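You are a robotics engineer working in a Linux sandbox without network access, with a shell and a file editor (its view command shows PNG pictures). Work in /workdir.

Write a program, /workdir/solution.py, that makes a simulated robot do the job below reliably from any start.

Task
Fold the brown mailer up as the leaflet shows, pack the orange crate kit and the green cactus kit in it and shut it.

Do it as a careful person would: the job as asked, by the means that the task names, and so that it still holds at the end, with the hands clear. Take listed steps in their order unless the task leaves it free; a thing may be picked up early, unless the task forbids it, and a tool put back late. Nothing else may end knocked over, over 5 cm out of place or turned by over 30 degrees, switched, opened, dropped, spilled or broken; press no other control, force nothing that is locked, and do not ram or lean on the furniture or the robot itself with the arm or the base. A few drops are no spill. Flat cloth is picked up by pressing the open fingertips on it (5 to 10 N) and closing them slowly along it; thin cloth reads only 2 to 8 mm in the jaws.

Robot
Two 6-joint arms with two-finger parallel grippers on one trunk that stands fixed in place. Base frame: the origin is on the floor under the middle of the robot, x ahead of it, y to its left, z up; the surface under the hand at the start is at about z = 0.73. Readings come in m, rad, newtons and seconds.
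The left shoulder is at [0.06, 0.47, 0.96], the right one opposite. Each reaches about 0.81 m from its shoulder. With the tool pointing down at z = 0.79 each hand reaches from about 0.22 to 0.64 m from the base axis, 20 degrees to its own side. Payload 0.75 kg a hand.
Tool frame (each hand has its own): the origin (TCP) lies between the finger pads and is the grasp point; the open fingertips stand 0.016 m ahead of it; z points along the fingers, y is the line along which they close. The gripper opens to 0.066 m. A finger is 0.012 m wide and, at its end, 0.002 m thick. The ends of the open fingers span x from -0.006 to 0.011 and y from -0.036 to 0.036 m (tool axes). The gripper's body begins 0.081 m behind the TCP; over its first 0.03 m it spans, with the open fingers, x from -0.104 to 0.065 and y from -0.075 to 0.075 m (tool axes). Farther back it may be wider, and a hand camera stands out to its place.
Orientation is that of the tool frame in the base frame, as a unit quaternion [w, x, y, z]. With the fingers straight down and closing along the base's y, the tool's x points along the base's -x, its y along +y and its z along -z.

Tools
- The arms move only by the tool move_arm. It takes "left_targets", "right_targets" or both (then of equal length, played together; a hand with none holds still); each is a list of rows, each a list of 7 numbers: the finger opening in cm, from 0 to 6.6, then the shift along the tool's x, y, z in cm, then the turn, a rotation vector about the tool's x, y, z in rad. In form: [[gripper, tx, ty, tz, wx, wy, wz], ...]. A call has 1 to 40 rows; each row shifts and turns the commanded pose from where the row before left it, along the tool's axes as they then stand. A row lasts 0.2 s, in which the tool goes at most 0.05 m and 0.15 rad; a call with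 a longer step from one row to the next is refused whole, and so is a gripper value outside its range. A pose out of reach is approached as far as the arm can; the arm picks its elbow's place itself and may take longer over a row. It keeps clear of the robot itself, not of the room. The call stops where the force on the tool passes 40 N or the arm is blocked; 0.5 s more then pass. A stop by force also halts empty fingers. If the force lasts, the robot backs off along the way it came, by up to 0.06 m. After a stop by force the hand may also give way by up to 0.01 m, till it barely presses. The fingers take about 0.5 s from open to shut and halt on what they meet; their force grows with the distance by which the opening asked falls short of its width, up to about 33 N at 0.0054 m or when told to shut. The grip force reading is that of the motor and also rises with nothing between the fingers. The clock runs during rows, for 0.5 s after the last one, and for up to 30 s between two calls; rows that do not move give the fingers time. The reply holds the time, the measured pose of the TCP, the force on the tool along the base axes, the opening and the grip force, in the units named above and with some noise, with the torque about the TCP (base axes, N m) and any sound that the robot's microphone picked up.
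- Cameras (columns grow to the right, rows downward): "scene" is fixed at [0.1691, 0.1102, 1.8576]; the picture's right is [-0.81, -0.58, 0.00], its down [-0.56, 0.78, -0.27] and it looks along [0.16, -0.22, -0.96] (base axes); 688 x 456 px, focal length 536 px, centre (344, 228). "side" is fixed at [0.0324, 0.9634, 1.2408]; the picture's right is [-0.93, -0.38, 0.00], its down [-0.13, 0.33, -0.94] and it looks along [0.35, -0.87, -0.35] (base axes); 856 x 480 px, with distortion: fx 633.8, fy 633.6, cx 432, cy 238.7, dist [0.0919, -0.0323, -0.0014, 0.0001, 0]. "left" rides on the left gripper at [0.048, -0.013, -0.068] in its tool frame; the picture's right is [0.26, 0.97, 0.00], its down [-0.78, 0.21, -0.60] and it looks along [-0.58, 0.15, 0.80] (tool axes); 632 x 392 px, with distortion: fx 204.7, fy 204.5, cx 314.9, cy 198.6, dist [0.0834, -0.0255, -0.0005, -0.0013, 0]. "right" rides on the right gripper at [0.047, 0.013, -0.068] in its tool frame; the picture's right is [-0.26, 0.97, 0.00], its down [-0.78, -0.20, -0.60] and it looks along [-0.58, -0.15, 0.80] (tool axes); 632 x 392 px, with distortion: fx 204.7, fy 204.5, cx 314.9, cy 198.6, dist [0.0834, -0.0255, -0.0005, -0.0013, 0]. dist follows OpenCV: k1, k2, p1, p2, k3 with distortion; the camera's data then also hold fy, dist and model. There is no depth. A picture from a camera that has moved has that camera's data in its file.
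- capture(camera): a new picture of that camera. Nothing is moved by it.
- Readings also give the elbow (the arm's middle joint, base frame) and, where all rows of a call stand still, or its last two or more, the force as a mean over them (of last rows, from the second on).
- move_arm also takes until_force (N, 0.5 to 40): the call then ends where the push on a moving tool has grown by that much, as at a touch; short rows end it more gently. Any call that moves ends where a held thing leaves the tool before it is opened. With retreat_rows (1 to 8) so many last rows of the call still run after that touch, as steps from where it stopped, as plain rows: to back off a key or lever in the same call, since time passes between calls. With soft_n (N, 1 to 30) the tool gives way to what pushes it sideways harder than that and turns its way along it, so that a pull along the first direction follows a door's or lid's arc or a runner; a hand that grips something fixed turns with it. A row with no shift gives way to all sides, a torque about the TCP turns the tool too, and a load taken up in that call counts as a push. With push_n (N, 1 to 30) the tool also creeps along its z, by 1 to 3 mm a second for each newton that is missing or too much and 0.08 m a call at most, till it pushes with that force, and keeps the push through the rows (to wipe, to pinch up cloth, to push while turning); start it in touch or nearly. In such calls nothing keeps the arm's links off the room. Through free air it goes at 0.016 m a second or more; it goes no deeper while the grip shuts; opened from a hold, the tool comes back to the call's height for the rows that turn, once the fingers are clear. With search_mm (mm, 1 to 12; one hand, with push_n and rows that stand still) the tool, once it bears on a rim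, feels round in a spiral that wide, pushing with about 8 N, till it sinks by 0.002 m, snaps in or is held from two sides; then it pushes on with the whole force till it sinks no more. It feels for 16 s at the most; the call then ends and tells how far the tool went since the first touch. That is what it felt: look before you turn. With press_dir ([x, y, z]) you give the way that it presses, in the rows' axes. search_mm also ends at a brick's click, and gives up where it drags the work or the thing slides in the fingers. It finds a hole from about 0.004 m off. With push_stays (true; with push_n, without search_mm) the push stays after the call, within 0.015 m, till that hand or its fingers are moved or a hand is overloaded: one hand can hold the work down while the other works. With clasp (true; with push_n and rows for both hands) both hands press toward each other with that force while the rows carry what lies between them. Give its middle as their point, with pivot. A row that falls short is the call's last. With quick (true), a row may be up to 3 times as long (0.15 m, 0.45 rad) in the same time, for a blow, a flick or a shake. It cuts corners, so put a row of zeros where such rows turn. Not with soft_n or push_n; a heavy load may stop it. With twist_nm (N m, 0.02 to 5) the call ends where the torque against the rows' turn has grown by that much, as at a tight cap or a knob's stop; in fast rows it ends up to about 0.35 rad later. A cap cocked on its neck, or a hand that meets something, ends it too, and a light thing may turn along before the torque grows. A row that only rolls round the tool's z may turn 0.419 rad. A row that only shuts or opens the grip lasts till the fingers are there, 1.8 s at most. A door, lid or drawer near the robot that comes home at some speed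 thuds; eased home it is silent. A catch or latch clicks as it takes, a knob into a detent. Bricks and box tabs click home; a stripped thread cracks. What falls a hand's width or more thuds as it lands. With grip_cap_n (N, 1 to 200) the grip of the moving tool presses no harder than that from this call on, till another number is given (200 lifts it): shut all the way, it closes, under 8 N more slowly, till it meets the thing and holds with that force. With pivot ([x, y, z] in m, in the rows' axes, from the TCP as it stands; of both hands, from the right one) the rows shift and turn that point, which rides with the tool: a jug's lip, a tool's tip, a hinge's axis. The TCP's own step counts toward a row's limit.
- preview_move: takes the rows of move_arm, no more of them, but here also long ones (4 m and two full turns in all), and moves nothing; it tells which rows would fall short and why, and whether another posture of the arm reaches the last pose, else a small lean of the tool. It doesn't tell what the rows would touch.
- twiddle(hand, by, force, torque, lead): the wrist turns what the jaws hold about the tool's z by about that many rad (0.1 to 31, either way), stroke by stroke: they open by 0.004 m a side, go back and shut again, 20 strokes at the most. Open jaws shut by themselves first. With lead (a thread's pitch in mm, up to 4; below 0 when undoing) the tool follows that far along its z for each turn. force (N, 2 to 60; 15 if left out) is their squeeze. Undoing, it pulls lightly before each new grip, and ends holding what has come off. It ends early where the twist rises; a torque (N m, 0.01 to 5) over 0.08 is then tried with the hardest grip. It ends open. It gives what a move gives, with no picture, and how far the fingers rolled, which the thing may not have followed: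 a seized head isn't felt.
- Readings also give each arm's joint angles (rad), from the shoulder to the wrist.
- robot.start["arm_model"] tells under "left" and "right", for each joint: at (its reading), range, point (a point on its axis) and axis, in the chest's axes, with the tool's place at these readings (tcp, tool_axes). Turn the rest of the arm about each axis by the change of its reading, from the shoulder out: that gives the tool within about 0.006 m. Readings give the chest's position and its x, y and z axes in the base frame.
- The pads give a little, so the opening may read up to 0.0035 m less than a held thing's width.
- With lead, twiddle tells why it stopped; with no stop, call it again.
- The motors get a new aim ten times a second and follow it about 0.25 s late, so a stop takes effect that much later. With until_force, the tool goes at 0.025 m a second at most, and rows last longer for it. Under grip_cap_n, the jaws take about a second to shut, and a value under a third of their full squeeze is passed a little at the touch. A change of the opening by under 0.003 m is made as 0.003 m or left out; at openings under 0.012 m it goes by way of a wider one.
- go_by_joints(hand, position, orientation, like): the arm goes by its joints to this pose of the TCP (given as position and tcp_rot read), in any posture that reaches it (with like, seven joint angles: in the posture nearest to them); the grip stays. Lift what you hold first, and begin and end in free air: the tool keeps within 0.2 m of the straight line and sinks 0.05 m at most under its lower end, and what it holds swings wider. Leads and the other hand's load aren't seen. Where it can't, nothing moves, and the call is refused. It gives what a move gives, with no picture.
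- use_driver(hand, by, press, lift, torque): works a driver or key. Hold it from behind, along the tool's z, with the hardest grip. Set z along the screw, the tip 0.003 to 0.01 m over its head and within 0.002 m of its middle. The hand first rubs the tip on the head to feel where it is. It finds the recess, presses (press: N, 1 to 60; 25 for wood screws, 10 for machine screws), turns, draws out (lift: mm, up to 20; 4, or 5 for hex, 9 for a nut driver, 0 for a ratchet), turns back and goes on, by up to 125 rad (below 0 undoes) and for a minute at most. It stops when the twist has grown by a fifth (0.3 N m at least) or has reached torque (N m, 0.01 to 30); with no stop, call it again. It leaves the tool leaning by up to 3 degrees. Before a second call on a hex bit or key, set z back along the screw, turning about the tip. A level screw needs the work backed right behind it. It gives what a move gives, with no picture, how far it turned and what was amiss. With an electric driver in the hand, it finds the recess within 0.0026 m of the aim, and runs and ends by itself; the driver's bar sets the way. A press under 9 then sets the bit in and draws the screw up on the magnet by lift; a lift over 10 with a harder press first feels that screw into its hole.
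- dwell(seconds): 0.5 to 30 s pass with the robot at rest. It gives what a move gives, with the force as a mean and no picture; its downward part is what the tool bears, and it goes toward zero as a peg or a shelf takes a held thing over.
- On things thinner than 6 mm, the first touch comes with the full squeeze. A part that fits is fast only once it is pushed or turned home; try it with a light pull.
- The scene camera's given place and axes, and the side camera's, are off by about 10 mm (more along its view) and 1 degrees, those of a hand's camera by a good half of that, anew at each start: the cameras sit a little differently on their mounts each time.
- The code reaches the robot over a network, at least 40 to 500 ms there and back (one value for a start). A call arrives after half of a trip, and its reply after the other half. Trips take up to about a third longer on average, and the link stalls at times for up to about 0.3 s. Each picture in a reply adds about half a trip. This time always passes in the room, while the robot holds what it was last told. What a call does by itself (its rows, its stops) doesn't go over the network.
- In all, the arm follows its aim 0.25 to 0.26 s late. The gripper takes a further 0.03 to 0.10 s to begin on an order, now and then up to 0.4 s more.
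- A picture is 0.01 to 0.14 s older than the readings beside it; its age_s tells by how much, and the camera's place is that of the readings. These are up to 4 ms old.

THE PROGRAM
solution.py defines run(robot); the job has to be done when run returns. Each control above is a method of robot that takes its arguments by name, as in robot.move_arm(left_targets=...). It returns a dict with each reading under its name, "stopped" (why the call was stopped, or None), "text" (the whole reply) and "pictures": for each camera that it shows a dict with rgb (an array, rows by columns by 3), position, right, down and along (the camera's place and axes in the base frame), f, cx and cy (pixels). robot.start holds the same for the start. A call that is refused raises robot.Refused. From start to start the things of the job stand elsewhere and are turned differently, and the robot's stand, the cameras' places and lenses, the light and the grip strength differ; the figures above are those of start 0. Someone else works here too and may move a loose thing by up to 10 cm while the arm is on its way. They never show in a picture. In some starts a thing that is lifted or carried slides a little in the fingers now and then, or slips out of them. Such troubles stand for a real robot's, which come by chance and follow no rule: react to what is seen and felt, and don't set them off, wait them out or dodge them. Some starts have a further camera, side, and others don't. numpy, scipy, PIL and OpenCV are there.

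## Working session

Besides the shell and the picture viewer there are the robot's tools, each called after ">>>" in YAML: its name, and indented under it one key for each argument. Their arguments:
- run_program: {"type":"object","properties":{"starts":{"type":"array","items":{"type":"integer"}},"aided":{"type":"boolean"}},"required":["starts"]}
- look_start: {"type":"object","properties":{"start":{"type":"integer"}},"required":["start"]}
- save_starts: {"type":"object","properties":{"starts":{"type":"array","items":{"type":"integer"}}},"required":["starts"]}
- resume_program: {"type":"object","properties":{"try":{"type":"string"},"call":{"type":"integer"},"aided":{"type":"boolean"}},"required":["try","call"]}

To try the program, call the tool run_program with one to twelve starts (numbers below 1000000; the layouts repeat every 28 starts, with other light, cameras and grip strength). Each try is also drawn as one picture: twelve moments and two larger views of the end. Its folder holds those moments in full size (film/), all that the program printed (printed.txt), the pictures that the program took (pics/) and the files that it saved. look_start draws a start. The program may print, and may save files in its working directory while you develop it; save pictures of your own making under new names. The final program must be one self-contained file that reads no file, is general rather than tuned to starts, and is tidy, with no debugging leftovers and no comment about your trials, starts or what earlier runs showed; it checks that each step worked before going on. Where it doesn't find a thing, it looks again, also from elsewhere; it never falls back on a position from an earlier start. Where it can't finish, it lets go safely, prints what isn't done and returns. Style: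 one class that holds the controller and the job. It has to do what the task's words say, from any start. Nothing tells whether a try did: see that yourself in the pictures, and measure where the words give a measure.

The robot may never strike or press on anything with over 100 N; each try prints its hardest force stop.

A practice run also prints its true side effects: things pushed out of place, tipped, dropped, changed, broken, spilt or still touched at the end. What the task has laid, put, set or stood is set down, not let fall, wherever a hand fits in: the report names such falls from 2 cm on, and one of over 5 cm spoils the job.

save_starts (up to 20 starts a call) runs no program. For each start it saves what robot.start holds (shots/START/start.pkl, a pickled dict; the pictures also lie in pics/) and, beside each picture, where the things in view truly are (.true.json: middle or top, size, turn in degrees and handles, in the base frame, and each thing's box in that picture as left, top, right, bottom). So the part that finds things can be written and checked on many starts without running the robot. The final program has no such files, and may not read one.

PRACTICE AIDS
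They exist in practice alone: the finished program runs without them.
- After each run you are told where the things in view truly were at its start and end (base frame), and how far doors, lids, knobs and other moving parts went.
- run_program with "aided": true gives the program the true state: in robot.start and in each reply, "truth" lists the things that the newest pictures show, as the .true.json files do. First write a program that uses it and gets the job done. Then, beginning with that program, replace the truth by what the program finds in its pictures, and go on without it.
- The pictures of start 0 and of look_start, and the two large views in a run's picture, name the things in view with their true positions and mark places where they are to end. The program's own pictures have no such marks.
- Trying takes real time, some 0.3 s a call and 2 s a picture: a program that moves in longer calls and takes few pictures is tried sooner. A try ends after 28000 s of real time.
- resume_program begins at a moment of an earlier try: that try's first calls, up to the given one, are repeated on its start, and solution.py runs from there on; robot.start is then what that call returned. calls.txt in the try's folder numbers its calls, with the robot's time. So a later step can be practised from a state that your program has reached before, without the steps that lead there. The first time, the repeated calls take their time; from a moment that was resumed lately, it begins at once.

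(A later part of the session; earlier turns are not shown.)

```bash
cd /workdir; cat src/q_kits.py src/e_labels.py src/x_job.py
```

```text
# Where the kits wait: to the left of the blank, or, from the right hand, where the left one can take over.
PARKING = {"left": [(0.345, 0.29), (0.345, 0.41), (0.345, 0.47)], "right": [(0.36, 0.02), (0.35, 0.08), (0.42, -0.03)]}


# Ways to take a kit: how the hand is tilted along it, how far toward its near end (mm), how skewed and how leaned.
PLAIN_WAYS = [(tilt, 0, 0, 0) for tilt in (13, -13, 25, -25)]
FAR_WAYS = sorted(product((-25, -31, -37, -43), (8, 16), (0, 9, -9, 17, -17), (0, 8, -8)),
                  key=lambda way: norm(np.divide(way, (20, 30, 18, 9))))


def kit_grasp(tilt, end, skew, lean):
    """The fingertips on a kit's long sides, in its frame: as they hold it, and as they come down around it."""
    point, tool = mm(0, end - 0.2 * tilt, 7), facing(90, 90 - tilt, 180)
    return pose(point, tool), pose(point, turn(2, skew) @ turn(1, lean) @ tool)


class Kits:
    def grasps(self, hand, kit, ways=PLAIN_WAYS[:1]):
        """Of these ways to take a kit, those that the hand manages: the kit's frame, the grasp and the approach."""
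        every = [(kit @ pose(rotation=turn(2, half)), *kit_grasp(*way)) for way in ways for half in (0, 180)]
        return [one for one in every if all(self.at_ease(hand, raised(one[0] @ one[2], up)) for up in (0, 60))]

    def find_kit(self, name, hand, near):
        """Where a hand's camera sees a kit that should be near a pose; its frame is turned about like that one."""
        likeness, kit = match_kit(name, self.view(hand), near, 0.04)
        expect(likeness > 0.28, f"the {name} kit is not where it was")
        self.kits[name] = min(kit, kit @ pose(rotation=turn(2, 180)), key=lambda k: apart(k, near)[1])
        return self.kits[name]

    def locate_kit(self, name):
        """Searches the table for a kit, with the hands elsewhere should they hide it."""
        for place in (None, *ASIDE):
            if place:
                self.step_aside("left", place=place)
            for camera, least in (("scene", 0.28), ("left", 0.42), ("right", 0.42)):
                likeness, kit = match_kit(name, self.view(camera), pose([0.42, 0.12, TABLE]), 0.42)
                if likeness > (0.42 if self.latched and apart(kit, self.mailer())[0] < 0.16 else least):
                    self.kits[name] = kit
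                    return kit
        raise RuntimeError(f"the {name} kit is not to be seen")

    def packed(self, name):
        """Whether a kit is seen lying on the floor of the box."""
        floor = self.mailer() @ pose([0, 0, CARD])
        for camera in ("scene", *HANDS):
            likeness, kit = match_kit(name, self.view(camera), floor, 0.06)
            if likeness > 0.2 and np.all(np.abs((inv(floor) @ kit)[:2, 3]) < mm(60, 35)):
                self.note_down(f"{camera} {likeness:.2f} {(inv(floor) @ kit)[:2, 3] * 1000}")
                return True
        return False

    def take(self, hand, name, kit, grasp, approach):
        """Takes a kit from the table, after a last look from just above it."""
        self.fly(gap=OPEN, rest=1, **{hand: [raised(kit @ approach, height) for height in (110, -45 / approach[2, 2])]})
        seen = self.find_kit(name, hand, kit)
        expect(apart(seen, kit)[1] < 0.4, f"the {name} kit has been turned")
        self.move(speed=0.08, rest=1, **{hand: [raised(seen @ approach, 28), seen @ approach]})
        self.grip(hand, 0, 14)
        expect(self.holds(hand, name), f"the jaws missed the {name} kit")
        self.held = hand, name, grasp
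        self.move(speed=0.1, **{hand: raised(seen @ approach, 30)})

    def holds(self, hand, name):
        return abs(self.readings[hand + "_finger_gap"] - KITS[name][1]) < 0.005

    def set_down(self, hand, name, frame):
        """Lowers a kit straight onto its place and opens the jaws a little."""
        self.move(speed=0.08, rest=2, **{hand: raised(frame, -1)})
        expect(self.holds(hand, name), f"the {name} kit slipped out")
        self.grip(hand, KITS[name][1] + 0.007)
        self.held = None

    def put_away(self):
        """After a mishap: sets a kit that is still in the jaws down on a free place."""
        (hand, name, grasp), self.held = self.held, None
        if self.holds(hand, name):
            put = self.parking(hand, name, grasp)
            self.move(speed=0.1, **{hand: raised(self.goal[hand][0], max(TABLE + 0.1 - self.tip(hand)[2, 3], 0) * 1000)})
            self.fly(**{hand: [raised(put @ grasp, 95), raised(put @ grasp, 30)]})
            self.set_down(hand, name, put @ grasp)

    def parking(self, hand, name, grasp):
        """A free place for a kit that this hand reaches, and from which the left one can take it again."""
        other = self.kits.get(next(k for k in KITS if k != name))
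        places = [p for p in PARKING[hand] if other is None or norm(other[:2, 3] - p) > 0.115]
        puts = [pose([*p, TABLE + 0.001], turn(2, yaw)) for p in places for yaw in (-90, -135, -45, 180, 0, 135, 45, 90)]
        put = next((p for p in puts if self.at_ease(hand, p @ grasp) and self.grasps("left", p)), None)
        expect(put is not None, f"there is no place for the {name} kit")
        return put

    def park(self, name):
        """Brings a kit to the left hand's side of the table, clear of the blank."""
        for _ in range(9):
            kit = self.locate_kit(name)
            if kit[1, 3] > 0.26 and 0.3 < kit[0, 3] < 0.4 and self.grasps("left", kit):
                return True
            hand, kit, grasp, approach = next(((h, *one) for ways in (PLAIN_WAYS, *zip(FAR_WAYS)) for h in HANDS
                                               for one in self.grasps(h, kit, ways)), [None] * 4)
            expect(hand, f"the {name} kit is out of reach")
            put = self.parking(hand, name, grasp)
            self.take(hand, name, kit, grasp, approach)
            # The things on the mat stand higher than the kit is carried: the way leads round its corner.
            corner = min(put[0, 3], kit[0, 3]), np.clip(min(kit[1, 3], 0.14), 0.0, put[1, 3]), TABLE
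            turned = [pose(corner, between(kit, put, share)[:3, :3]) for share in (0.5, 0.75, 0.25, 1)]
            way = [max(turned, key=lambda k: self.at_ease(hand, k @ grasp))] if kit[0, 3] > 0.37 and put[1, 3] > 0.14 else []
            self.fly(**{hand: [raised(k @ grasp, 32) for k in way + [put]]})
            self.set_down(hand, name, put @ grasp)
            self.lift(hand, by=90)
            self.kits[name] = put
            if hand == "right":
                self.step_aside(hand)
        return False

    def park_kits(self):
        self.step_aside(*HANDS)
        far = {name: norm((self.locate_kit(name) - self.shoulder["left"])[:2, 3]) for name in KITS}
        return all(self.park(name) for name in sorted(KITS, key=far.get))

    def bring_box(self):
        """Pushes the finished tray by a side wall, should it no longer stand within both hands' easy reach."""
        way = PACKING_AT - self.state[PART["mailer"]][:2]
        if norm(way) > 0.025:
            hand = "right" if way[1] > 0 else "left"
            self.hold_rim(hand)
            self.drag(hand, PACKING_AT)
            self.leave_rim(hand)
            self.stand_by(hand)

    def pack(self, name):
        """Lays a kit on the floor of the box, lengthwise from front to back."""
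        def put():
            return self.mailer() @ pose(mm(KITS[name][3], 5, 3)) @ grasp

        if name in self.tried and self.packed(name):
            return True
        self.bring_box()
        expect(self.park(name), f"the {name} kit cannot be reached")
        kit, grasp, _ = min(self.grasps("left", self.kits[name]), key=lambda one: apart(one[0], self.mailer())[1])
        self.take("left", name, kit, grasp, grasp)
        self.tried.add(name)
        self.fly(rest=1, left=[self.beside("left", put(), 190, -15, 30), self.beside("left", put(), 190, -40, 88)])
        expect(self.holds("left", name), f"the {name} kit slipped out")
        likeness, kit = match_kit(name, self.look()[1], self.tip("left") @ inv(grasp), 0.016)
        self.note_down(f"held {likeness:.2f} {(grasp @ inv(self.tip('left')) @ kit)[:2, 3] * 1000}")
        if likeness > 0.3:
            grasp = pose([0, -(grasp @ inv(self.tip("left")) @ kit)[1, 3], 0]) @ grasp
        self.fly(left=self.beside("left", put(), 0, -22, 85))
        self.move(speed=0.08, left=put() @ pose(mm(0, 0, -55)))
        self.set_down("left", name, put())
        self.move(speed=0.1, left=[put() @ pose(mm(0, 0, -50)), self.beside("left", put(), 0, -35, 85)])
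        self.fly(left=self.beside("left", put(), 170, -50, 110))
        self.stand_by("left")
        self.look()
        return self.packed(name)
# A kit: its length, width and height (m), and its place across the box (mm). Its frame lies under its middle, y along it.
KITS = {"orange": (0.085, 0.050, 0.017, 27), "green": (0.075, 0.045, 0.018, -29)}
# Its top face, painted in patches: from and to in shares of its width, then of its length, and the colour.
WHITE, WOOD = (230, 228, 220), (175, 148, 108)
PRINT = {"orange": [(-0.5, -0.2, -0.5, 0.5, (222, 108, 45)), (-0.45, -0.25, -0.25, 0.25, (228, 175, 140)),
                    (-0.07, 0.4, -0.44, -0.15, (220, 182, 132))],
         "green": [(-0.5, -0.2, -0.5, 0.5, (65, 150, 72)), (-0.45, -0.25, -0.28, 0.28, (150, 195, 150)),
                   (-0.12, 0.2, -0.4, -0.19, (140, 185, 135)), (0.23, 0.43, -0.37, -0.23, (215, 115, 65))]}


def hues(name, rgb):
    """How much each pixel has of a kit's colour, and of white."""
    red, green, blue = cv2.split(np.log(rgb.astype(np.float32) + 15))
    colour = red - green - 0.17 if name == "orange" else green - np.maximum(red, blue) + 0.02
    return [np.clip(colour, 0, 0.35), np.minimum(np.minimum(red, green), blue) - 5]


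def label(name, cell, yaw):
    """A kit's top face with a rim of table, turned by this yaw, and the cells that it covers."""
    length, width = KITS[name][:2]
    span = np.arange(-int(0.057 / cell), int(0.057 / cell) + 1) * cell
    across, along = np.moveaxis(np.dstack(np.meshgrid(span, span)) @ turn(2, yaw)[:2, :2] / [width, length], -1, 0)

    def cover(left, right, near, far):
        return (np.clip(np.minimum(across - left, right - across) * width / cell + 0.5, 0, 1)
                * np.clip(np.minimum(along - near, far - along) * length / cell + 0.5, 0, 1))[..., None]

    image = np.array(WOOD, float)
    for *patch, colour in [(-0.5, 0.5, -0.5, 0.5, WHITE)] + PRINT[name]:
        image = image + cover(*patch) * (colour - image)
    return hues(name, image), cover(-0.6, 0.6, -0.56, 0.56)[..., 0].astype(np.float32)


def search_kit(name, view, around, reach, yaws, cell):
    """Best match of a kit in the plane of the pose `around`, within reach of it: how alike it is, and its pose."""
    def total(image, kernel):
        return cv2.matchTemplate(image, kernel, cv2.TM_CCORR)

    half = int(0.057 / cell)
    span = np.arange(-half - int(reach / cell), half + int(reach / cell) + 1) * cell
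    points = apply(view["back"] @ around, np.dstack(np.meshgrid(span, span, KITS[name][2])))
    at = pixels(view, points)
    softness = np.median(norm(np.diff(at, axis=0), axis=-1)) / 2.5
    valid = (sample(view["free"], at) * (points[..., 2] > 0.02)).astype(np.float32)
    layers = [layer * valid for layer in hues(name, sample(blur(view["rgb"], np.clip(softness, 0.3, 2)), at))]
    best = (-np.inf, 0, 0, 0)
    for yaw in yaws:
        models, mask = label(name, cell, yaw)
        count, score = total(valid, mask) + 1, 1
        for layer, model in zip(layers, models):
            model = (model - np.sum(model * mask) / mask.sum()) * mask
            mean, whole = total(layer, mask) / count, np.sum(model ** 2)
            varied = np.maximum(total(layer ** 2, mask) - count * mean ** 2, 0) + 0.1 * whole
            score = score * np.maximum(total(layer, model) - mean * total(valid, model), 0) / np.sqrt(varied * whole)
        _, peak, _, (column, row) = cv2.minMaxLoc(score)
        best = max(best, (peak, span[column + half], span[row + half], yaw))
    return best[0], around @ pose([*best[1:3], 0], turn(2, best[3]))


def match_kit(name, view, around, reach):
    _, rough = search_kit(name, view, around, reach, range(0, 360, 10), 0.004)
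    return search_kit(name, view, rough, 0.007, np.arange(-8, 9), 0.0008)
class Job:
    def steps(self):
        yield "find the mailer", self.find_mailer
        yield "calibrate the arms", self.calibrate
        yield "move the kits aside", self.park_kits
        yield "lay the blank square", self.place_blank
        yield "calibrate the arms", self.calibrate
        yield "lift the lid", self.lift_lid
        yield "lift the front wall", self.lever_front
        yield "fold the back wall", self.fold_back
        yield "fold the front wall", self.fold_front
        for hand in ("right", "left"):
            yield f"fold the {hand} ears", self.fold_ears, hand
        for hand in ("right", "left"):
            yield f"fold the {hand} side wall", self.fold_side, hand
        for name in KITS:
            yield f"pack the {name} kit", self.pack, name
        yield "fold the left wing", self.fold_wing, "left"
        yield "bend the tuck flap", self.bend_tuck, "right"
        yield "fold the right wing", self.fold_wing, "right"
        yield "shut the lid", self.shut_lid, "right"

    def recover(self):
        """Takes the hands clear, as far as that can be done. Returns whether it could."""
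        for _ in range(3):
            try:
                self.withdraw()
                return True
            except RuntimeError as error:
                self.probe(f"withdraw: {error}")
        return False

    def attempt(self, what, step, *arguments):
        """Tries a step until its check passes; after a mishap the hands let go and it is seen how things stand."""
        lost = False
        for _ in range(4):
            try:
                if lost:
                    self.doubt(0.008, 4)
                    self.look(*self.touched)
                self.touched, lost, trouble = set(), False, "its check failed"
                if step(*arguments):
                    return
                self.probe("mishap: " + trouble)
            except RuntimeError as error:
                trouble, lost = str(error), True
                self.probe("mishap: " + trouble)
                expect(self.recover(), f"could not {what}: {trouble}")
        raise RuntimeError(f"could not {what}: {trouble}")

    def run(self):
        steps = list(self.steps())
        try:
            while steps:
                self.attempt(*steps[0])
                steps.pop(0)
        except (RuntimeError, self.robot.Refused) as error:
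            self.recover()
            print(f"Stopped, {error}. Not done:", "; ".join(step[0] for step in steps))

    def probe(self, tag):
        pass

    def note_down(self, text):
        pass
```

```bash
cd /workdir; cat src/r_walls.py src/s_sides.py
```

```text
# Where the box stands for its walls, for rolling its sides and for packing: each is limited by the arms' reach.
WALLS_AT, EARS_AT, SIDES_AT, PACKING_AT = (0.387, -0.05), (0.4, -0.04), (0.397, -0.028), (0.365, -0.015)
# Pushing the lid over from behind. By the back wall's angle: the fingertip's radius, azimuth, slope and roll.
PUSH = np.array([(42, 104, 189, 14, 24), (60, 90, 196, 16, 22), (80, 72, 201, 22, 24), (100, 60, 202, 23, 24),
                 (120, 55, 205, 28, 24), (140, 52, 206, 33, 27), (170, 50, 207, 39, 28)], float)


class Walls:
    def lift_lid(self):
        """Bends a wing up as a handle and lifts the lid and the back wall by it."""
        def handle(back, gap=0, depth=22):
            point = self.on("right", "wing", (76.5 + depth, 180, 1.5), {"back": back, "wing": 90})
            return self.spot("right", point, 90, 84 - 0.62 * back, 0), gap

        key = self.swinger("right", "wing", 183, 90)
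        self.fly(gap=OPEN, left=self.spot("left", (100, 100, 120), 160, 70, 70),
                 right=self.spot("right", (150, 120, 90), 180, 79, 90))
        self.hold("left", (40, 170), 150, 57, 60)
        self.fold.update(back=0, lid=0)
        if self.fold["right wing"] < 20:
            self.pry("right", key, 55.5, 80, 10)
            self.fold["right wing"] = 36
        self.fly(gap=OPEN, right=key(75, 45, 15)[0])
        self.look("right wing")
        expect(self.fold["right wing"] > 15, "the wing did not come up")
        self.move(speed=0.15, right=[key(72, 8), key(45, 12)])
        self.move(speed=0.08, right=[key(45, 35, gap=0.06), key(45, 55, gap=0.05), key(45, 70, gap=0.04),
                                     handle(0, 0.02, 30), handle(0, 0.012)])
        self.fold["right wing"] = 90
        expect(self.pinch("right"), "the jaws missed the wing")
        self.lift("left", by=30)
        self.hold("left", (55, -20), 175, 58, 0)
        self.move(speed=0.07, rest=10, right=[handle(a) for a in np.linspace(0, 98, 11)[1:]])
        self.move(speed=0.07, right=[handle(a) for a in np.linspace(98, 45, 6)[1:]])
        self.grip("right", 0.03)
        self.fold.update({"back": 42, "right wing": 52})
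        self.move(right=(handle(45)[0] @ pose(mm(0, 0, -60)), 0.05))
        self.stand_by("right")
        self.look("back", "right wing")
        if self.fold["back"] > 30:
            self.drag("left", WALLS_AT, 0.006)
        self.lift("left", by=50)
        self.stand_by("left")
        return self.fold["back"] > 30

    def lever_front(self):
        """Starts the front wall: one fingertip stands on the floor while the other squeezes the edge and tilts up."""
        def edge(radius, height=0, **force):
            return self.swinger("right", "front", 45, -90, 81)(radius, 0, height, **force)

        def tilted(angle, gap=0.065):
            tool = self.spot("right", (0, 0, 0), 90, 87.4 + angle, -90)[:3, :3]
            across = tool[:, 1] * np.sign(tool[:, 1] @ out)
            return pose(pad - across * 0.033 if angle < 0 else pad - out * 0.0655 + mm(0, 0, 3) + across * gap / 2, tool)

        self.fly(gap=OPEN, left=self.spot("left", (170, -20, 110), 180, 80, 0),
                 right=[self.spot("right", (130, -20, 130), 180, 85, 0), self.spot("right", (60, -80, 80), 90, 85, -90),
                        edge(72.5, 25)[0]])
        self.look()
        self.move(speed=0.04, right=[edge(72.5), edge(72.5, down=9), edge(70, push=2, down=5), edge(55, push=3, down=5)])
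        self.probe("at edge")
        out, down, tip = self.toward("right", [0, -1, 0]), np.array([0, 0, -16.0]), self.tip("right")
        pad = np.r_[(tip[:3, 3] + tip[:3, 1] * np.sign(tip[:3, 1] @ out) * 0.033)[:2], TABLE]
        self.move(right=[(tilted(-5), OPEN, down / 2), (tilted(-2), OPEN, down), (tilted(0), OPEN, down)])
        for top in (26, 36, 36):
            self.move(grip=9, right=(tilted(0), 0.044, down))
            gap = self.readings["right_finger_gap"]
            self.move(grip=15, spin=0.4, rest=2, right=[(tilted(a, gap), 0.044, down) for a in np.linspace(1.5, top, 7)])
            self.move(spin=0.6, right=[(tilted(top - 14, gap), 0.044, down), (tilted(top - 20), OPEN, down),
                                       (tilted(0), OPEN, down)])
        self.move(grip=200, speed=0.1, right=[tilted(0), shifted(tilted(0), out * 0.008 + mm(0, 0, 50))])
        self.fold["front"] = 23
        self.fly(right=[self.spot("right", (110, -70, 100), 90, 85, -90), self.spot("right", (160, -20, 130), 180, 85, 0)])
        self.look("front")
        return self.fold["front"] > 12

    def fold_back(self):
        """Pushes the back wall far over; the lid meets the holding hand and bends back instead of going along."""
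        def at(angle, x=48):
            radius, *tool = (np.interp(angle, PUSH[:, 0], column) for column in PUSH.T[1:])
            point = self.on("right", "back", (x, 56.5 + radius, -3), {"back": angle})
            push = np.interp(angle, [start, 90, 115, 130], [0, 2, 2.5, 5])
            return self.spot("right", point, *tool), 0, push * self.toward("right", turn(0, angle)[:, 2])

        start = min(self.fold["back"], self.fold["back"] + self.fold["lid"] / 2)
        self.fly(gap=0, right=[self.spot("right", (170, 0, 120), 190, 60, 60),
                               self.spot("right", (180, 80, 110), 190, 30, 40), at(start - 10, 170)[0]],
                 left=[self.spot("left", (130, -30, 110), 180, 80, 0), self.spot("left", (30, -45, 80), 90, 65, -90)])
        self.hold("left", (0, -40), 90, 56, -90, force=20)
        self.drag("left", WALLS_AT)
        self.move(speed=0.1, right=[at(start - 10, 160)[0], at(start - 10)[0]])
        self.move(speed=0.07, rest=15, right=[at(a) for a in np.linspace(start, 165, 14)])
        self.move(speed=0.1, right=[at(a)[0] for a in np.linspace(165, 66, 8)[1:]])
        self.move(right=at(66, 170)[0])
        self.fold.update(back=74, lid=-10)
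        self.lift("left", by=75)
        self.fly(left=self.spot("left", (60, -95, 85), 90, 79, -90), right=self.spot("right", (190, 40, 120), 190, 40, 50))
        self.look("back", "lid")
        return self.fold["back"] > 64

    def fold_front(self):
        """Sweeps the front wall up and presses it far over, until it stays nearly upright."""
        def at(angle, gap=OPEN, off=0, depth=14):
            key = self.swinger("left", "front", 55, -90)
            if angle >= 79:
                return key(63.5 - depth, angle, gap=gap)[:2]
            frame = key(63.5, angle, gap=gap)[0]
            across = frame[:3, 1] * np.sign(frame[2, 1])
            frame = shifted(frame, (frame[:3, 2] * depth - across * off) / 1000)
            return shifted(frame, [0, 0, max(TABLE + 0.001 - frame[2, 3] + across[2] * gap / 2, 0)]), gap

        def push(angle):
            force = np.interp(angle, [start, start + 12], [0, 3]) * turn(0, -angle)[:, 2]
            force[1] += np.interp(angle, [20, 35, 70], [1.5, 2, 0])
            return *at(angle, np.interp(angle, [40, 90], [OPEN, 0.025])), self.toward("left", force)

        self.fly(left=self.spot("left", (55, -95, 85), 90, 79, -90),
                 right=[self.spot("right", (180, 30, 120), 190, 45, 55), self.spot("right", (100, 20, 90), 180, 55, 80)])
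        self.hold("right", (70, 24), 178, 56, 83, force=21)
        for force in (14, 20, 25, 30):
            start = min(self.fold["front"], 70)
            self.move(speed=0.1, left=[at(start, off=9, depth=-25), at(start, off=9)])
            self.move(speed=0.07, left=[push(a) for a in np.linspace(start, 157, 16)])
            self.move(rest=8, left=(*at(157, 0.025), [0, 0, -force]))
            self.probe(f"press {force}")
            self.move(speed=0.08, left=[at(a, 0.025) for a in np.linspace(157, 68, 6)] + [at(68, 0.04, depth=-25)])
            self.fold.update({"front": 84, "left front ear": -30, "right front ear": -30})
            self.look("front", "left front ear", "right front ear")
            if self.fold["front"] >= 84:
                break
        self.fly(left=[self.spot("left", (130, -70, 130), 90, 79, -90), self.spot("left", (170, -20, 140), 180, 80, 0)])
        self.lift("right", by=20)
        self.move(right=self.beside("right", self.goal["right"][0], 45, -20, 60))
        self.stand_by(*HANDS)
        self.look("front")
        return self.fold["front"] >= 80

    def hold_floor(self, hand, x, y, slope, place, within):
        """Stands two fingertips on the floor between the walls, and keeps the box in its place."""
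        self.fly(gap=0.026, **{hand: [self.spot(hand, (150, 0, 130), 180, 60, 90),
                                      self.spot(hand, (x + 25, y, 120), 172, slope, 180)]})
        self.hold(hand, (x, y), 172, slope, 180, gap=0.026, force=18)
        self.square(OTHER[hand])
        self.drag(hand, place, within)

    def leave_floor(self, hand):
        self.lift(hand, by=100)
        self.fly(**{hand: self.spot(hand, (150, 0, 130), 180, 60, 90)})

    def fold_ears(self, hand):
        """Folds one end's ears in, and lays the wing flat again that served as a handle."""
        wing, ears = own(hand, "wing"), [own(hand, wall + " ear") for wall in ("back", "front")]
        self.hold_floor(OTHER[hand], 5, -10, 72, EARS_AT, 0.012)
        if self.fold[wing] > 14:
            self.fly(**{hand: self.spot(hand, (190, 20, 190), 180, 60, 20)})
            self.crease(hand, "wing", (112, 186), 232, 1, -32, -2, 86 - self.fold["back"])
            self.stand_by(hand)
        self.fly(gap=0, **{hand: self.spot(hand, (190, 30, 85), 180, 31, 25)})
        for wall, ear in zip(("back", "front"), ears):
            if self.fold[ear] < 55:
                self.fold_ear(hand, wall)
        self.leave_floor(OTHER[hand])
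        self.stand_by(*HANDS)
        self.look(wing, *ears, "back", "front")
        return self.fold[wing] < 14 and min(self.fold[ear] for ear in ears) > 55

    def fold_ear(self, hand, wall):
        ear, sign = wall + " ear", 1 if wall == "back" else -1

        def at(angle, *by):
            lean = np.interp(angle, [0, 40], [self.fold[wall], 83])
            point = self.on(hand, ear, (128, sign * 79, -3), {ear: angle, wall: lean})
            point[2] = 22
            frame = self.spot(hand, point, 180 + sign * np.interp(angle, [0, 90, 170], [8, -5, -24]), 35, 25)
            return self.beside(hand, frame, *by) if by else frame

        start = self.angle(hand, ear) - 22
        self.fly(gap=0, **{hand: at(start, *ray(start + 12) * [40, -40 * sign], 20)})
        self.look(wall)
        self.move(speed=0.15, **{hand: at(start)})
        for part in np.array_split(np.linspace(start + 15, 174, 14), 4):
            self.move(speed=0.07, **{hand: [at(a) for a in part]})
            self.probe("ear")
            expect(self.lag(hand) < 0.02 and self.lag(OTHER[hand]) < 0.015, f"the {ear} is stuck")
        self.move(speed=0.06, **{hand: [at(a) for a in np.linspace(174, 70, 5)[1:]]})
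        self.move(**{hand: at(70, 70, 0, 35)})
        self.fold[own(hand, ear)] = 87
        self.fold[wall] -= 6
class Sides:
    def raise_side(self, hand):
        """Pries a side flap up and swings it against the ears; it springs back to where the jaws can get under it."""
        def under(outer, top, inner, along):
            x, z = ([88, 1.5] + 63 * ray(outer) + 7 * ray(outer + top)
                    + along * ray(outer + top + inner) + 3.5 * ray(outer + top + inner - 90))
            return self.spot(hand, (x, 0, max(z, 3)), 180, 45, 90)

        outer, top, inner = flap = [own(hand, name) for name in SIDE_FLAP]
        first = under(0, 0, 13, 54)
        for _ in range(3):
            if self.on(hand, "inner", (220, 0, 0), {})[2] < 13:
                self.fold.update({outer: 0, top: 0})
                self.pry(hand, self.swinger(hand, "inner", 0, 90), 62, 56, 12)
                self.flat.discard(inner)
                self.fold[inner] = 23
                self.fly(gap=OPEN, **{hand: self.spot(hand, (250, 0, 65), 180, 55, 90)})
                self.look(inner)
        expect(self.on(hand, "inner", (220, 0, 0), {})[2] >= 13, "the side flap's edge did not come up")
        self.flat -= set(flap)
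        self.touched.update(flap)
        self.fly(gap=0, **{hand: [self.spot(hand, (250, 0, 55), 180, 55, 90), self.beside(hand, first, 28, 0, 0)]})
        self.move(speed=0.07, **{hand: [first, under(2, 3, 20, 50), under(8, 6, 26, 42), under(20, 8, 30, 38),
                                        under(40, 8, 30, 38), under(60, 8, 28, 38), under(80, 8, 28, 38)]})
        self.move(speed=0.12, **{hand: [under(60, 5, 20, 38), under(40, 0, 15, 38), under(30, 0, 10, 42)]})
        self.fold.update({outer: 32, top: 6, inner: 22})
        self.fly(gap=0.057, **{hand: [self.beside(hand, under(30, 0, 10, 42), 45, 0, -10),
                                      self.spot(hand, (255, -10, 90), 180, 50, 90)]})
        self.look(outer, inner)
        expect(self.fold[outer] >= 18, "the side flap did not come up")

    def on_strip(self, hand, outer, slope, back=0, gap=0, push=0):
        """A key frame with the inner wall between the fingers and their tips at the outer wall's top crease."""
        x, z = [88, 1.5] + 63 * ray(outer) + (back - 1) * ray(slope)
        frame = self.spot(hand, (x, -18, z), 180, slope, 90) @ pose(rotation=turn(1, min(11 - 0.3 * slope, 0)))
        return frame, gap / 1000, self.toward(hand, -push * np.insert(ray(outer), 1, 0))

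    def curl_side(self, hand):
        """Clamps the inner wall and the narrow top strip as one, and bends the crease that they hang on."""
        def at(*key, **more):
            return self.on_strip(hand, *key, **more)

        start = self.angle(hand, "outer")
        slope = np.clip(start + max(self.angle(hand, "top") + self.angle(hand, "inner") - 22, 8), 42, 75)
        self.move(speed=0.1, **{hand: [at(start, slope + 10, 85, 60), at(start, slope + 8, 40, 56),
                                       at(start, slope + 2, 0, 40), at(start, slope, 0, 14)]})
        expect(self.pinch(hand), "the jaws missed the side flap")
        self.move(spin=0.5, rest=2, **{hand: [at(start - 3, slope + 15, push=2), at(24, 76, push=3),
                                              at(14, 88, push=3), at(8, 96, push=2)]})
        self.probe("twist")
        self.move(speed=0.1, **{hand: [at(22, 86), at(38, 84)]})
        self.fold.update({own(hand, "outer"): 38, own(hand, "top"): 44, own(hand, "inner"): 12})

    def let_side_go(self, hand):
        self.grip(hand, 0.04)
        self.fold[own(hand, "outer")] = 30
        self.move(speed=0.15, **{hand: self.on_strip(hand, 36, 80, 75, 50)})
        self.fly(gap=0.057, **{hand: [self.spot(hand, (225, -10, 115), 180, 60, 90), self.spot(hand, (215, 0, 70), 180, 47, 90)]})
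        self.look(own(hand, "outer"), own(hand, "inner"))
        expect(self.angle(hand, "top") + self.angle(hand, "inner") > 35, "the side flap did not curl")

    def hold_upright(self, hand, wall, force):
        """Pinches a wall's folded ear from above, draws the wall upright by it and presses the ear on the floor.

        Without a force it eases the wall back instead, to where friction keeps it.
        """
        ear, sign = wall + " ear", 1 if wall == "back" else -1

        def at(angle, height=0):
            point = self.on(hand, ear, (123, sign * (89 - 2.5 * sign), 1.5), {wall: angle, ear: 90})
            frame = self.spot(hand, point + [0, -0.18 * height, height], 180, 90, -90)
            return frame @ pose(rotation=turn(1, angle - 70 if wall == "back" else 82 - angle))

        self.fly(gap=0.056, **{hand: at(self.fold[wall], 45)})
        self.look(wall)
        start = self.fold[wall]
        self.move(speed=0.12, **{hand: [self.beside(hand, at(start), 3, 0, 0), (at(start), 0.012)]})
        expect(self.pinch(hand), f"the jaws missed the {ear}")
        self.move(speed=0.04, spin=0.3, rest=1,
                  **{hand: [(at(a), 0, [0, 0, -max(force, 4) * share]) for share, a in zip((0.5, 0.7, 0.9, 1), np.linspace(start, 94, 4))]})
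        self.fold[wall] = 91
        if not force:
            self.move(speed=0.02, spin=0.15, rest=1, **{hand: at(90)})
            self.fold[wall] = 87

    def leave_ear(self, hand):
        frame = self.goal[hand][0]
        self.move(**{hand: frame})
        self.grip(hand, 0.038)
        self.move(speed=0.1, **{hand: frame @ pose(mm(0, 0, -60))})

    def stand_walls(self, hand):
        """The hand leaves the floor, draws the front wall upright and then keeps the back wall so."""
        self.lift(hand, by=100)
        self.fly(gap=0.04, **{hand: [self.spot(hand, (70, -40, 140), 180, 85, 150), self.spot(hand, (90, -40, 140), 180, 90, 0)]})
        self.look("front")
        for _ in range(3):
            if self.fold["front"] < 86:
                self.hold_upright(hand, "front", 0)
                self.leave_ear(hand)
                self.probe("front")
            self.hold_upright(hand, "back", 13)
            self.probe("back")
            self.look("back", "front")
            if self.fold["back"] > 86 and self.fold["front"] > 83:
                return
            self.leave_ear(hand)
        raise RuntimeError("the walls do not stand upright")

    def across_side(self, hand, pad, slope, gap, force=(0, 0)):
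        """A key frame with the jaws across a side wall; the outer fingertip and the force are given as (x, z)."""
        x, z = pad + gap / 2 * ray(slope + 90)
        frame = self.spot(hand, (x, np.interp(slope, [46, 57, 85], [8, -16, -9]), z), 180, slope, 90)
        frame = frame @ pose(rotation=turn(1, np.interp(slope, [50, 80], [-5, -21])))
        return frame, gap / 1000, self.toward(hand, [force[0], 0, force[1]])

    def behind_side(self, hand, outer, slope, below, push):
        """A key frame with the outer fingertip behind the outer wall, so far below its top."""
        pad = [88, 1.5] + 63 * ray(outer) + 1.5 * ray(outer - 90) - below * ray(max(slope, outer))
        return self.across_side(hand, pad, slope, 57, push * ray(outer + 90))

    def astride_side(self, hand, height, slope, gap, down=2.0, inward=0.0):
        return self.across_side(hand, np.array([89.5, height]), slope, gap, (-inward, -down))

    def close_side(self, hand):
        """Comes in low: the upper fingertip tips the inner wall over the ears, which brings the outer wall against them."""
        entry = [self.across_side(hand, np.array(pad), 44, 57) for pad in ((220, 16), (160, 16))]
        self.fly(gap=0.057, **{hand: entry[0][0]})
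        self.move(speed=0.08, **{hand: entry[1:] + [self.behind_side(hand, *key) for key in (
            (26, 44, 8, 1), (40, 44, 10, 1.5), (52, 46, 12, 1.5))]})
        self.fold.update({own(hand, "outer"): 80, own(hand, "top"): 54, own(hand, "inner"): 20,
                          own(hand, "back ear"): 86, own(hand, "front ear"): 86})
        self.probe("closed")

    def roll_over(self, hand):
        """The lower fingertip stands the outer wall up, the upper one swings the inner wall down behind the ears."""
        self.move(speed=0.08, **{hand: [self.behind_side(hand, *key) for key in (
            (70, 50, 13, 1.5), (82, 54, 14, 2), (91, 57, 16, 2.5))]})
        self.probe("up")
        self.fold.update({own(hand, "outer"): 90, own(hand, "top"): 81, own(hand, "inner"): 98,
                          own(hand, "back ear"): 90, own(hand, "front ear"): 90})
        for keys in (((46, 65, 60, 1.5, 2), (34, 73, 55, 2, 1.5), (26, 81, 47, 2, 1), (21, 89, 38, 2, 0)),
                     ((20, 92, 32, 1, 0), (20, 88, 24, 1, 0), (20, 85, 18, 1, 0), (20, 85, 14, 1, 0))):
            self.move(speed=0.04, spin=0.3, **{hand: [self.astride_side(hand, *key) for key in keys]})
            self.probe("in")
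            expect(self.lag(hand) < 0.018, "the side wall does not roll")

    def clamp_side(self, hand, height=22, lean=0):
        """Shuts the jaws on a rolled side wall and leaves them, without force, where they have got to."""
        frame = self.astride_side(hand, height, 90 + lean, 10)[0]
        self.move(speed=0.1, **{hand: frame})
        expect(0.005 < self.grip(hand, 0) < 0.014, "the side wall does not close")
        self.move(**{hand: pose(self.tip(hand)[:3, 3], frame[:3, :3])})
        self.probe("clamped")

    def rock(self, hand):
        """Rocks the clamped jaws inward: that shears the inner wall down, and its tabs find their slots as it is let go."""
        def at(lean, force):
            return pose(point, self.astride_side(hand, 22, 90 + lean, 10)[0][:3, :3]), None, [0, 0, -force]

        point = self.goal[hand][0][:3, 3]
        self.move(spin=0.3, rest=2, **{hand: [(self.goal[hand][0], None, [0, 0, -6]), at(8, 7)]})
        self.probe("rocked")
        self.move(spin=0.3, **{hand: at(5, 3)})
        self.grip(hand, 0.022)
        self.move(**{hand: at(0, 0)})
        self.probe("opened")

    def carry(self, hand, place):
        """Moves the box by a finished side wall to a place, and turns it square."""
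        self.clamp_side(hand)
        held = inv(self.mailer()) @ self.goal[hand][0]
        self.state[PART["mailer"]] = *place, rad(-90)
        self.doubt(0.004, 2)
        self.move(speed=0.06, spin=0.3, **{hand: self.mailer() @ held})
        self.grip(hand, 0.03)

    def tamp(self, hand):
        """Presses on a rolled wall from above, harder and harder, until its tabs drop in."""
        rim = self.spot(hand, (84.5, -7, 67), 180, 86, 90) @ pose(rotation=turn(1, -21))
        self.grip(hand, 0)
        self.fly(**{hand: raised(rim, 14)})
        for force in (4, 8, 14, 20):
            self.move(speed=0.04, rest=2, **{hand: [rim, (rim, 0, [0, 0, -force])]})
            self.probe(f"tamp {force}")
            if "click" in self.heard:
                break
        self.lift(hand, by=30)

    def latch(self, hand):
        """Rocks a rolled wall, gripping it nearer and nearer to its top, until its tabs are heard to click home."""
        for height in (22, 34, 42, 42, 47, 42, 47, 42):
            if "click" not in self.heard:
                self.clamp_side(hand, height, -5)
                self.rock(hand)
        self.grip(hand, 0.022)
        self.move(speed=0.1, **{hand: (self.astride_side(hand, 85, 90, 10)[0], 0.03)})
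        if "click" not in self.heard:
            self.look(*(own(hand, name) for name in SIDE_FLAP))
            if self.angle(hand, "outer") > 80:
                self.tamp(hand)
        if "click" in self.heard:
            self.latched.add(hand)

    def fold_side(self, hand):
        """Stands the outer wall up, rolls the inner wall over the ears and presses its tabs into the floor.

        The front and back walls must stand upright for that; until a finished side keeps them so, the other hand does.
        """
        holder, first, self.heard = OTHER[hand], not self.latched, ""
        self.hold_floor(holder, 15 if first else 24, -17, 68, SIDES_AT, 0.008 if first else 0.02)
        self.fly(gap=OPEN, **{hand: self.spot(hand, (190, -20, 110), 180, 80, 90)})
        if self.angle(hand, "outer") < 18:
            self.raise_side(hand)
        else:
            self.fly(gap=0.057, **{hand: self.spot(hand, (255, -10, 90), 180, 50, 90)})
        curled = self.angle(hand, "top") + self.angle(hand, "inner") > 78
        if not curled:
            self.curl_side(hand)
        if first:
            self.stand_walls(holder)
        if not curled:
            self.let_side_go(hand)
        self.close_side(hand)
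        self.roll_over(hand)
        self.latch(hand)
        if first:
            self.leave_ear(holder)
            self.fly(**{holder: self.spot(holder, (140, -40, 140), 180, 90, 0)})
        else:
            self.leave_floor(holder)
        self.stand_by(holder)
        if hand in self.latched:
            self.fly(gap=0.04, **{hand: self.astride_side(hand, 85, 90, 10)[0]})
            self.look()
            self.carry(hand, SIDES_AT if first else PACKING_AT)
            self.lift(hand, by=70)
        self.fly(**{hand: self.spot(hand, (150, -25, 130), 180, 80, 80)})
        self.stand_by(hand)
        self.look(*(own(hand, name) for name in SIDE_FLAP), "back", "front")
        return hand in self.latched
```

```bash
cd /workdir; cat src/v_lid.py src/n_tracking.py
```

```text
class Lid:
    def hold_rim(self, hand):
        """Stands two fingertips on a finished side wall, in place of the other hand's."""
        if OTHER[hand] in self.on_rim:
            self.leave_rim(OTHER[hand])
            self.fly(**{OTHER[hand]: self.spot(OTHER[hand], (170, -40, 140), 180, 55, 120)})
        if hand in self.on_rim:
            return
        self.fly(gap=0.045, **{hand: [self.spot(hand, (170, -40, 140), 180, 55, 120),
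                                      self.spot(hand, (111, -16, 102), 176, 50, 180)]})
        self.look()
        rim = self.spot(hand, (86, -16, 67), 176, 50, 180)
        self.move(speed=0.06, **{hand: [self.beside(hand, rim, 2, 0, 8), rim, (rim, None, [0, 0, -17])]})
        self.on_rim.add(hand)

    def leave_rim(self, hand):
        rim = self.goal[hand][0]
        self.on_rim.discard(hand)
        self.move(speed=0.1, **{hand: [rim, self.beside(hand, rim, 45, -5, 40)]})

    def fold_wing(self, hand):
        """Folds a wing so far against the lid that it comes back square."""
        wing = own(hand, "wing")

        def at(x, ahead, gap):
            return self.nip(hand, "lid", (x, 186), 208, lift=ahead - gap / 2), gap / 1000

        self.hold_rim(OTHER[hand])
        if self.fold[wing] < 25:
            self.fly(gap=0.04, **{hand: self.spot(hand, (190, 20, 190), 180, 60, 20)})
            self.crease(hand, "wing", (113, 186), 245, 1, 85, 44)
        self.fly(gap=0.056, **{hand: at(150, 25, 56)[0]})
        self.look("lid", wing)
        expect(self.fold[wing] > 20, "the wing did not stay bent")
        ahead = 42 * np.sin(rad(min(self.fold[wing], 75))) - 6
        keys = [(100, max(ahead, 29), 56), (78, 40, 56), (58, 38, 56), (54, 36, 40), (44, 29, 32), (42, 18, 21)]
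        self.move(speed=0.12, **{hand: [at(145, ahead, 56), at(125, ahead, 56)]})
        self.move(speed=0.06, rest=2, **{hand: [at(*key) for key in keys + [(42, 6, 8)]]})
        self.move(speed=0.05, **{hand: [at(*key) for key in keys[:0:-1] + [(100, 42, 56), (140, 42, 56)]]})
        self.fold[wing] = 89
        self.stand_by(hand)
        self.look("lid", wing)
        return self.fold[wing] > 84

    def bend_tuck(self, hand):
        self.hold_rim(OTHER[hand])
        self.fly(gap=0.04, **{hand: self.spot(hand, (190, 20, 210), 180, 45, 90)})
        self.crease(hand, "tuck", (55, 258), 190, -1, 108, 58)
        self.stand_by(hand)
        self.look("lid", "tuck")
        return self.fold["tuck"] > 42

    def astride(self, hand, middle, lean, gap, force=(0, 0)):
        """A key frame with the jaws across the lid's hinge line; their middle and the force are given as (y, z)."""
        frame = self.spot(hand, (22, *middle), 90, 90 - lean, -90) @ pose(rotation=turn(1, -25))
        return frame, gap / 1000, self.toward(hand, [0, *force])

    def tuck_in(self, hand):
        """Cages the lid's front corner between the fingertips and swings it down until the tuck is behind the wall."""
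        start = 180 - self.fold["back"] - self.fold["lid"]

        def lean(slope):
            return np.interp(slope, [16, 35, 50, 80, 98], [18, 24, 20, 5, -4])

        def key(slope, along, ahead, gap, inward=0.0, forward=0.0):
            front = along * ray(180 - slope) + ahead * ray(270 - slope)
            force = forward * ray(270 - slope) - inward * unit(front)
            return self.astride(hand, HINGE + front + gap / 2 * ray(lean(slope)), lean(slope), gap, force)

        def caged(slope):
            ahead = 40 * np.cos(rad(90 - slope - lean(slope))) - 1.5
            radius = np.interp(slope, [14, 35], [103, 101])
            return key(slope, np.sqrt(radius ** 2 - ahead ** 2), ahead, 40, 2.5, np.interp(slope, [60, 80], [2.3, 1.3]))

        self.fly(gap=0.062, **{hand: [self.spot(hand, (160, 30, 240), 180, 50, 0), key(start, 162, 38, 62)[0]]})
        self.move(speed=0.06, **{hand: [key(start, 132, 41, 62), key(start, 112, 45, 62, 1.5),
                                        key(start, 94, 41, 62, 2.5), caged(start)]})
        self.fold["tuck"] = 118
        for slopes in np.array_split(np.linspace(start, 14, 10)[1:], 3):
            self.move(speed=0.06, **{hand: [caged(slope) for slope in slopes]})
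            self.fold["lid"] = 90 - slopes[-1]
            expect(self.lag(hand) < 0.02, "the lid does not swing down")
        self.move(speed=0.05, **{hand: [self.on_lid(hand, 14, 10, 52, 2), self.on_lid(hand, 12, 6, 66, 2)]})

    def on_lid(self, hand, slope, lean, gap, force):
        """A key frame with the rear fingertip on the lid."""
        rear = HINGE + 69 * ray(180 - slope) + 1.5 * ray(90 - slope)
        return self.astride(hand, rear - gap / 2 * ray(lean), lean, gap, (0, -force))

    def shut_lid(self, hand):
        holder = OTHER[hand]
        self.hold_rim(holder)
        self.tuck_in(hand)
        self.leave_rim(holder)
        self.move(speed=0.05, rest=2, **{hand: [self.on_lid(hand, 0, 3, 66, 4), self.on_lid(hand, 0, 3, 66, 10)]})
        self.lift(hand, by=80)
        self.stand_by(hand, holder)
        self.fold.update(lid=90, tuck=90)
        self.look("lid", "tuck")
        return self.fold["lid"] > 85
# The gripper as blocks in the fingertips' frame (mm): two corners of each. A finger's y counts from its pad.
FINGER = [((-6, -1, 1), (6, 3, 0)), ((-29, -1, -72), (29, 32, -100))]
BLOCKS = [((-26, -77, -95), (24, 77, -135)), ((-116, -24, -98), (-20, 24, -168)), ((-50, -45, -130), (45, 45, -245))]
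CAMERA_BLOCK = ((25, -30, -66), (66, 30, -104))


class Tracking:
    def robot_parts(self, hand):
        """Clouds of points whose hulls cover an arm: its fingers first."""
        tip, q = self.tip(hand), self.joints[hand]
        finger = np.vstack([block(part, self.readings[hand + "_finger_gap"]) for part in FINGER])
        parts = [apply(tip, part) for part in (finger, finger * [1, -1, 1], *map(block, BLOCKS + [CAMERA_BLOCK]))]
        elbow = apply(self.shoulder[hand], rot([0, 0, q[0]]) @ rot([0, q[1] + UPPER_ARM_BEND, 0]) @ [0, 0, UPPER_ARM])
        ball = 0.04 * np.array([(np.cos(a) * ray(b)).tolist() + [np.sin(a)] for a in (-1, 0, 1) for b in range(0, 360, 45)])
        return parts + [np.vstack([ball + end for end in (elbow, apply(tip, [0, 0, -HAND - FINGERTIP[2]]))])]

    def view(self, camera):
        """A picture, and the part of it that the robot leaves free."""
        view = self.capture(camera)
        back = inv(self.camera_pose(view))
        free = np.zeros(view["rgb"].shape[:2], np.uint8)
        free[4:-4, 4:-4] = 1
        for hand in HANDS:
            for part in self.robot_parts(hand)[:2 if hand == camera else None]:
                points = apply(back, part)
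                at = np.clip(pixels(view, points[points[:, 2] > 0.005]), -5000, 5000).astype(np.int32)
                if len(at) > 2:
                    cv2.fillConvexPoly(free, cv2.convexHull(at), 0)
        return dict(view, back=back, free=cv2.erode(free, np.ones((7, 7) if camera in HANDS else (3, 3))))

    def look(self, *names):
        """Sees where the mailer stands and how its creases are; the named ones may be far from what is expected."""
        self.touched.update(names)
        views = [with_edges(self.view(camera)) for camera in ("scene", *HANDS)]
        expect(self.track(views, names), "the mailer is not to be seen")
        return views

    def track(self, views, names):
        """Fits the mailer to the views: near where it should be or, failing that, farther and farther off.

        It is also tried whether the named creases have stayed as they were last seen.
        """
        def fit(start, fold, slack):
            expected = np.r_[place, rad([fold[name] for name in NAMES[1:]])]
            shape = fit_shape(views, start, expected, slack)
            if norm((shape - start)[:3] * [1, 1, 0.15]) > 0.005:
                shape = fit_shape(views, shape, expected, slack)
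            return likeness_of(views, shape), shape

        fixed = {own(hand, part) for hand in self.latched for part in (*LATCHED, "front", "back")} | self.flat
        slack = np.array([0.7 if name in fixed | {"floor"} else 15 if name in names else 3 for name in NAMES])
        sure = np.maximum.reduce([slack, slack[PARENTS], slack[PARENTS[PARENTS]]]) < 4
        place = self.state[PART["mailer"]]
        hoped = np.r_[place, rad([self.fold[name] for name in NAMES[1:]])]
        best = (0.07, None)
        for shift, swing in (3 * np.array(self.unsure), (0.12, rad(45)), (0.14, np.pi)):
            start = search_place(views[:1] if shift > 0.06 else views, hoped, 0.2 + 0.8 * sure, shift, swing)
            fits = [best, fit(start, self.fold, slack)]
            if names:
                likeness, shape = fit(start, self.last_seen, np.minimum(slack, 3))
                bent = any(abs(self.fold[name] - self.last_seen[name]) > 8 for name in NAMES)
                self.note_down(f"hoped {fits[1][0]:.3f} unchanged {likeness:.3f} {bent}")
                fits.append((likeness + (-0.015 if bent else 0.008), shape))
            best = max(fits, key=lambda one: one[0])
            if best[0] > 0.13:
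                break
        self.likeness, shape = best
        if shape is not None:
            self.state[PART["mailer"]], self.unsure = shape[:3], UNSURE
            self.fold.update(zip(NAMES[1:], np.clip(np.degrees(shape[3:]), *LIMITS.T)))
            self.fold.update(dict.fromkeys(self.flat, 0.0))
            self.last_seen = dict(self.fold)
        return shape is not None
```

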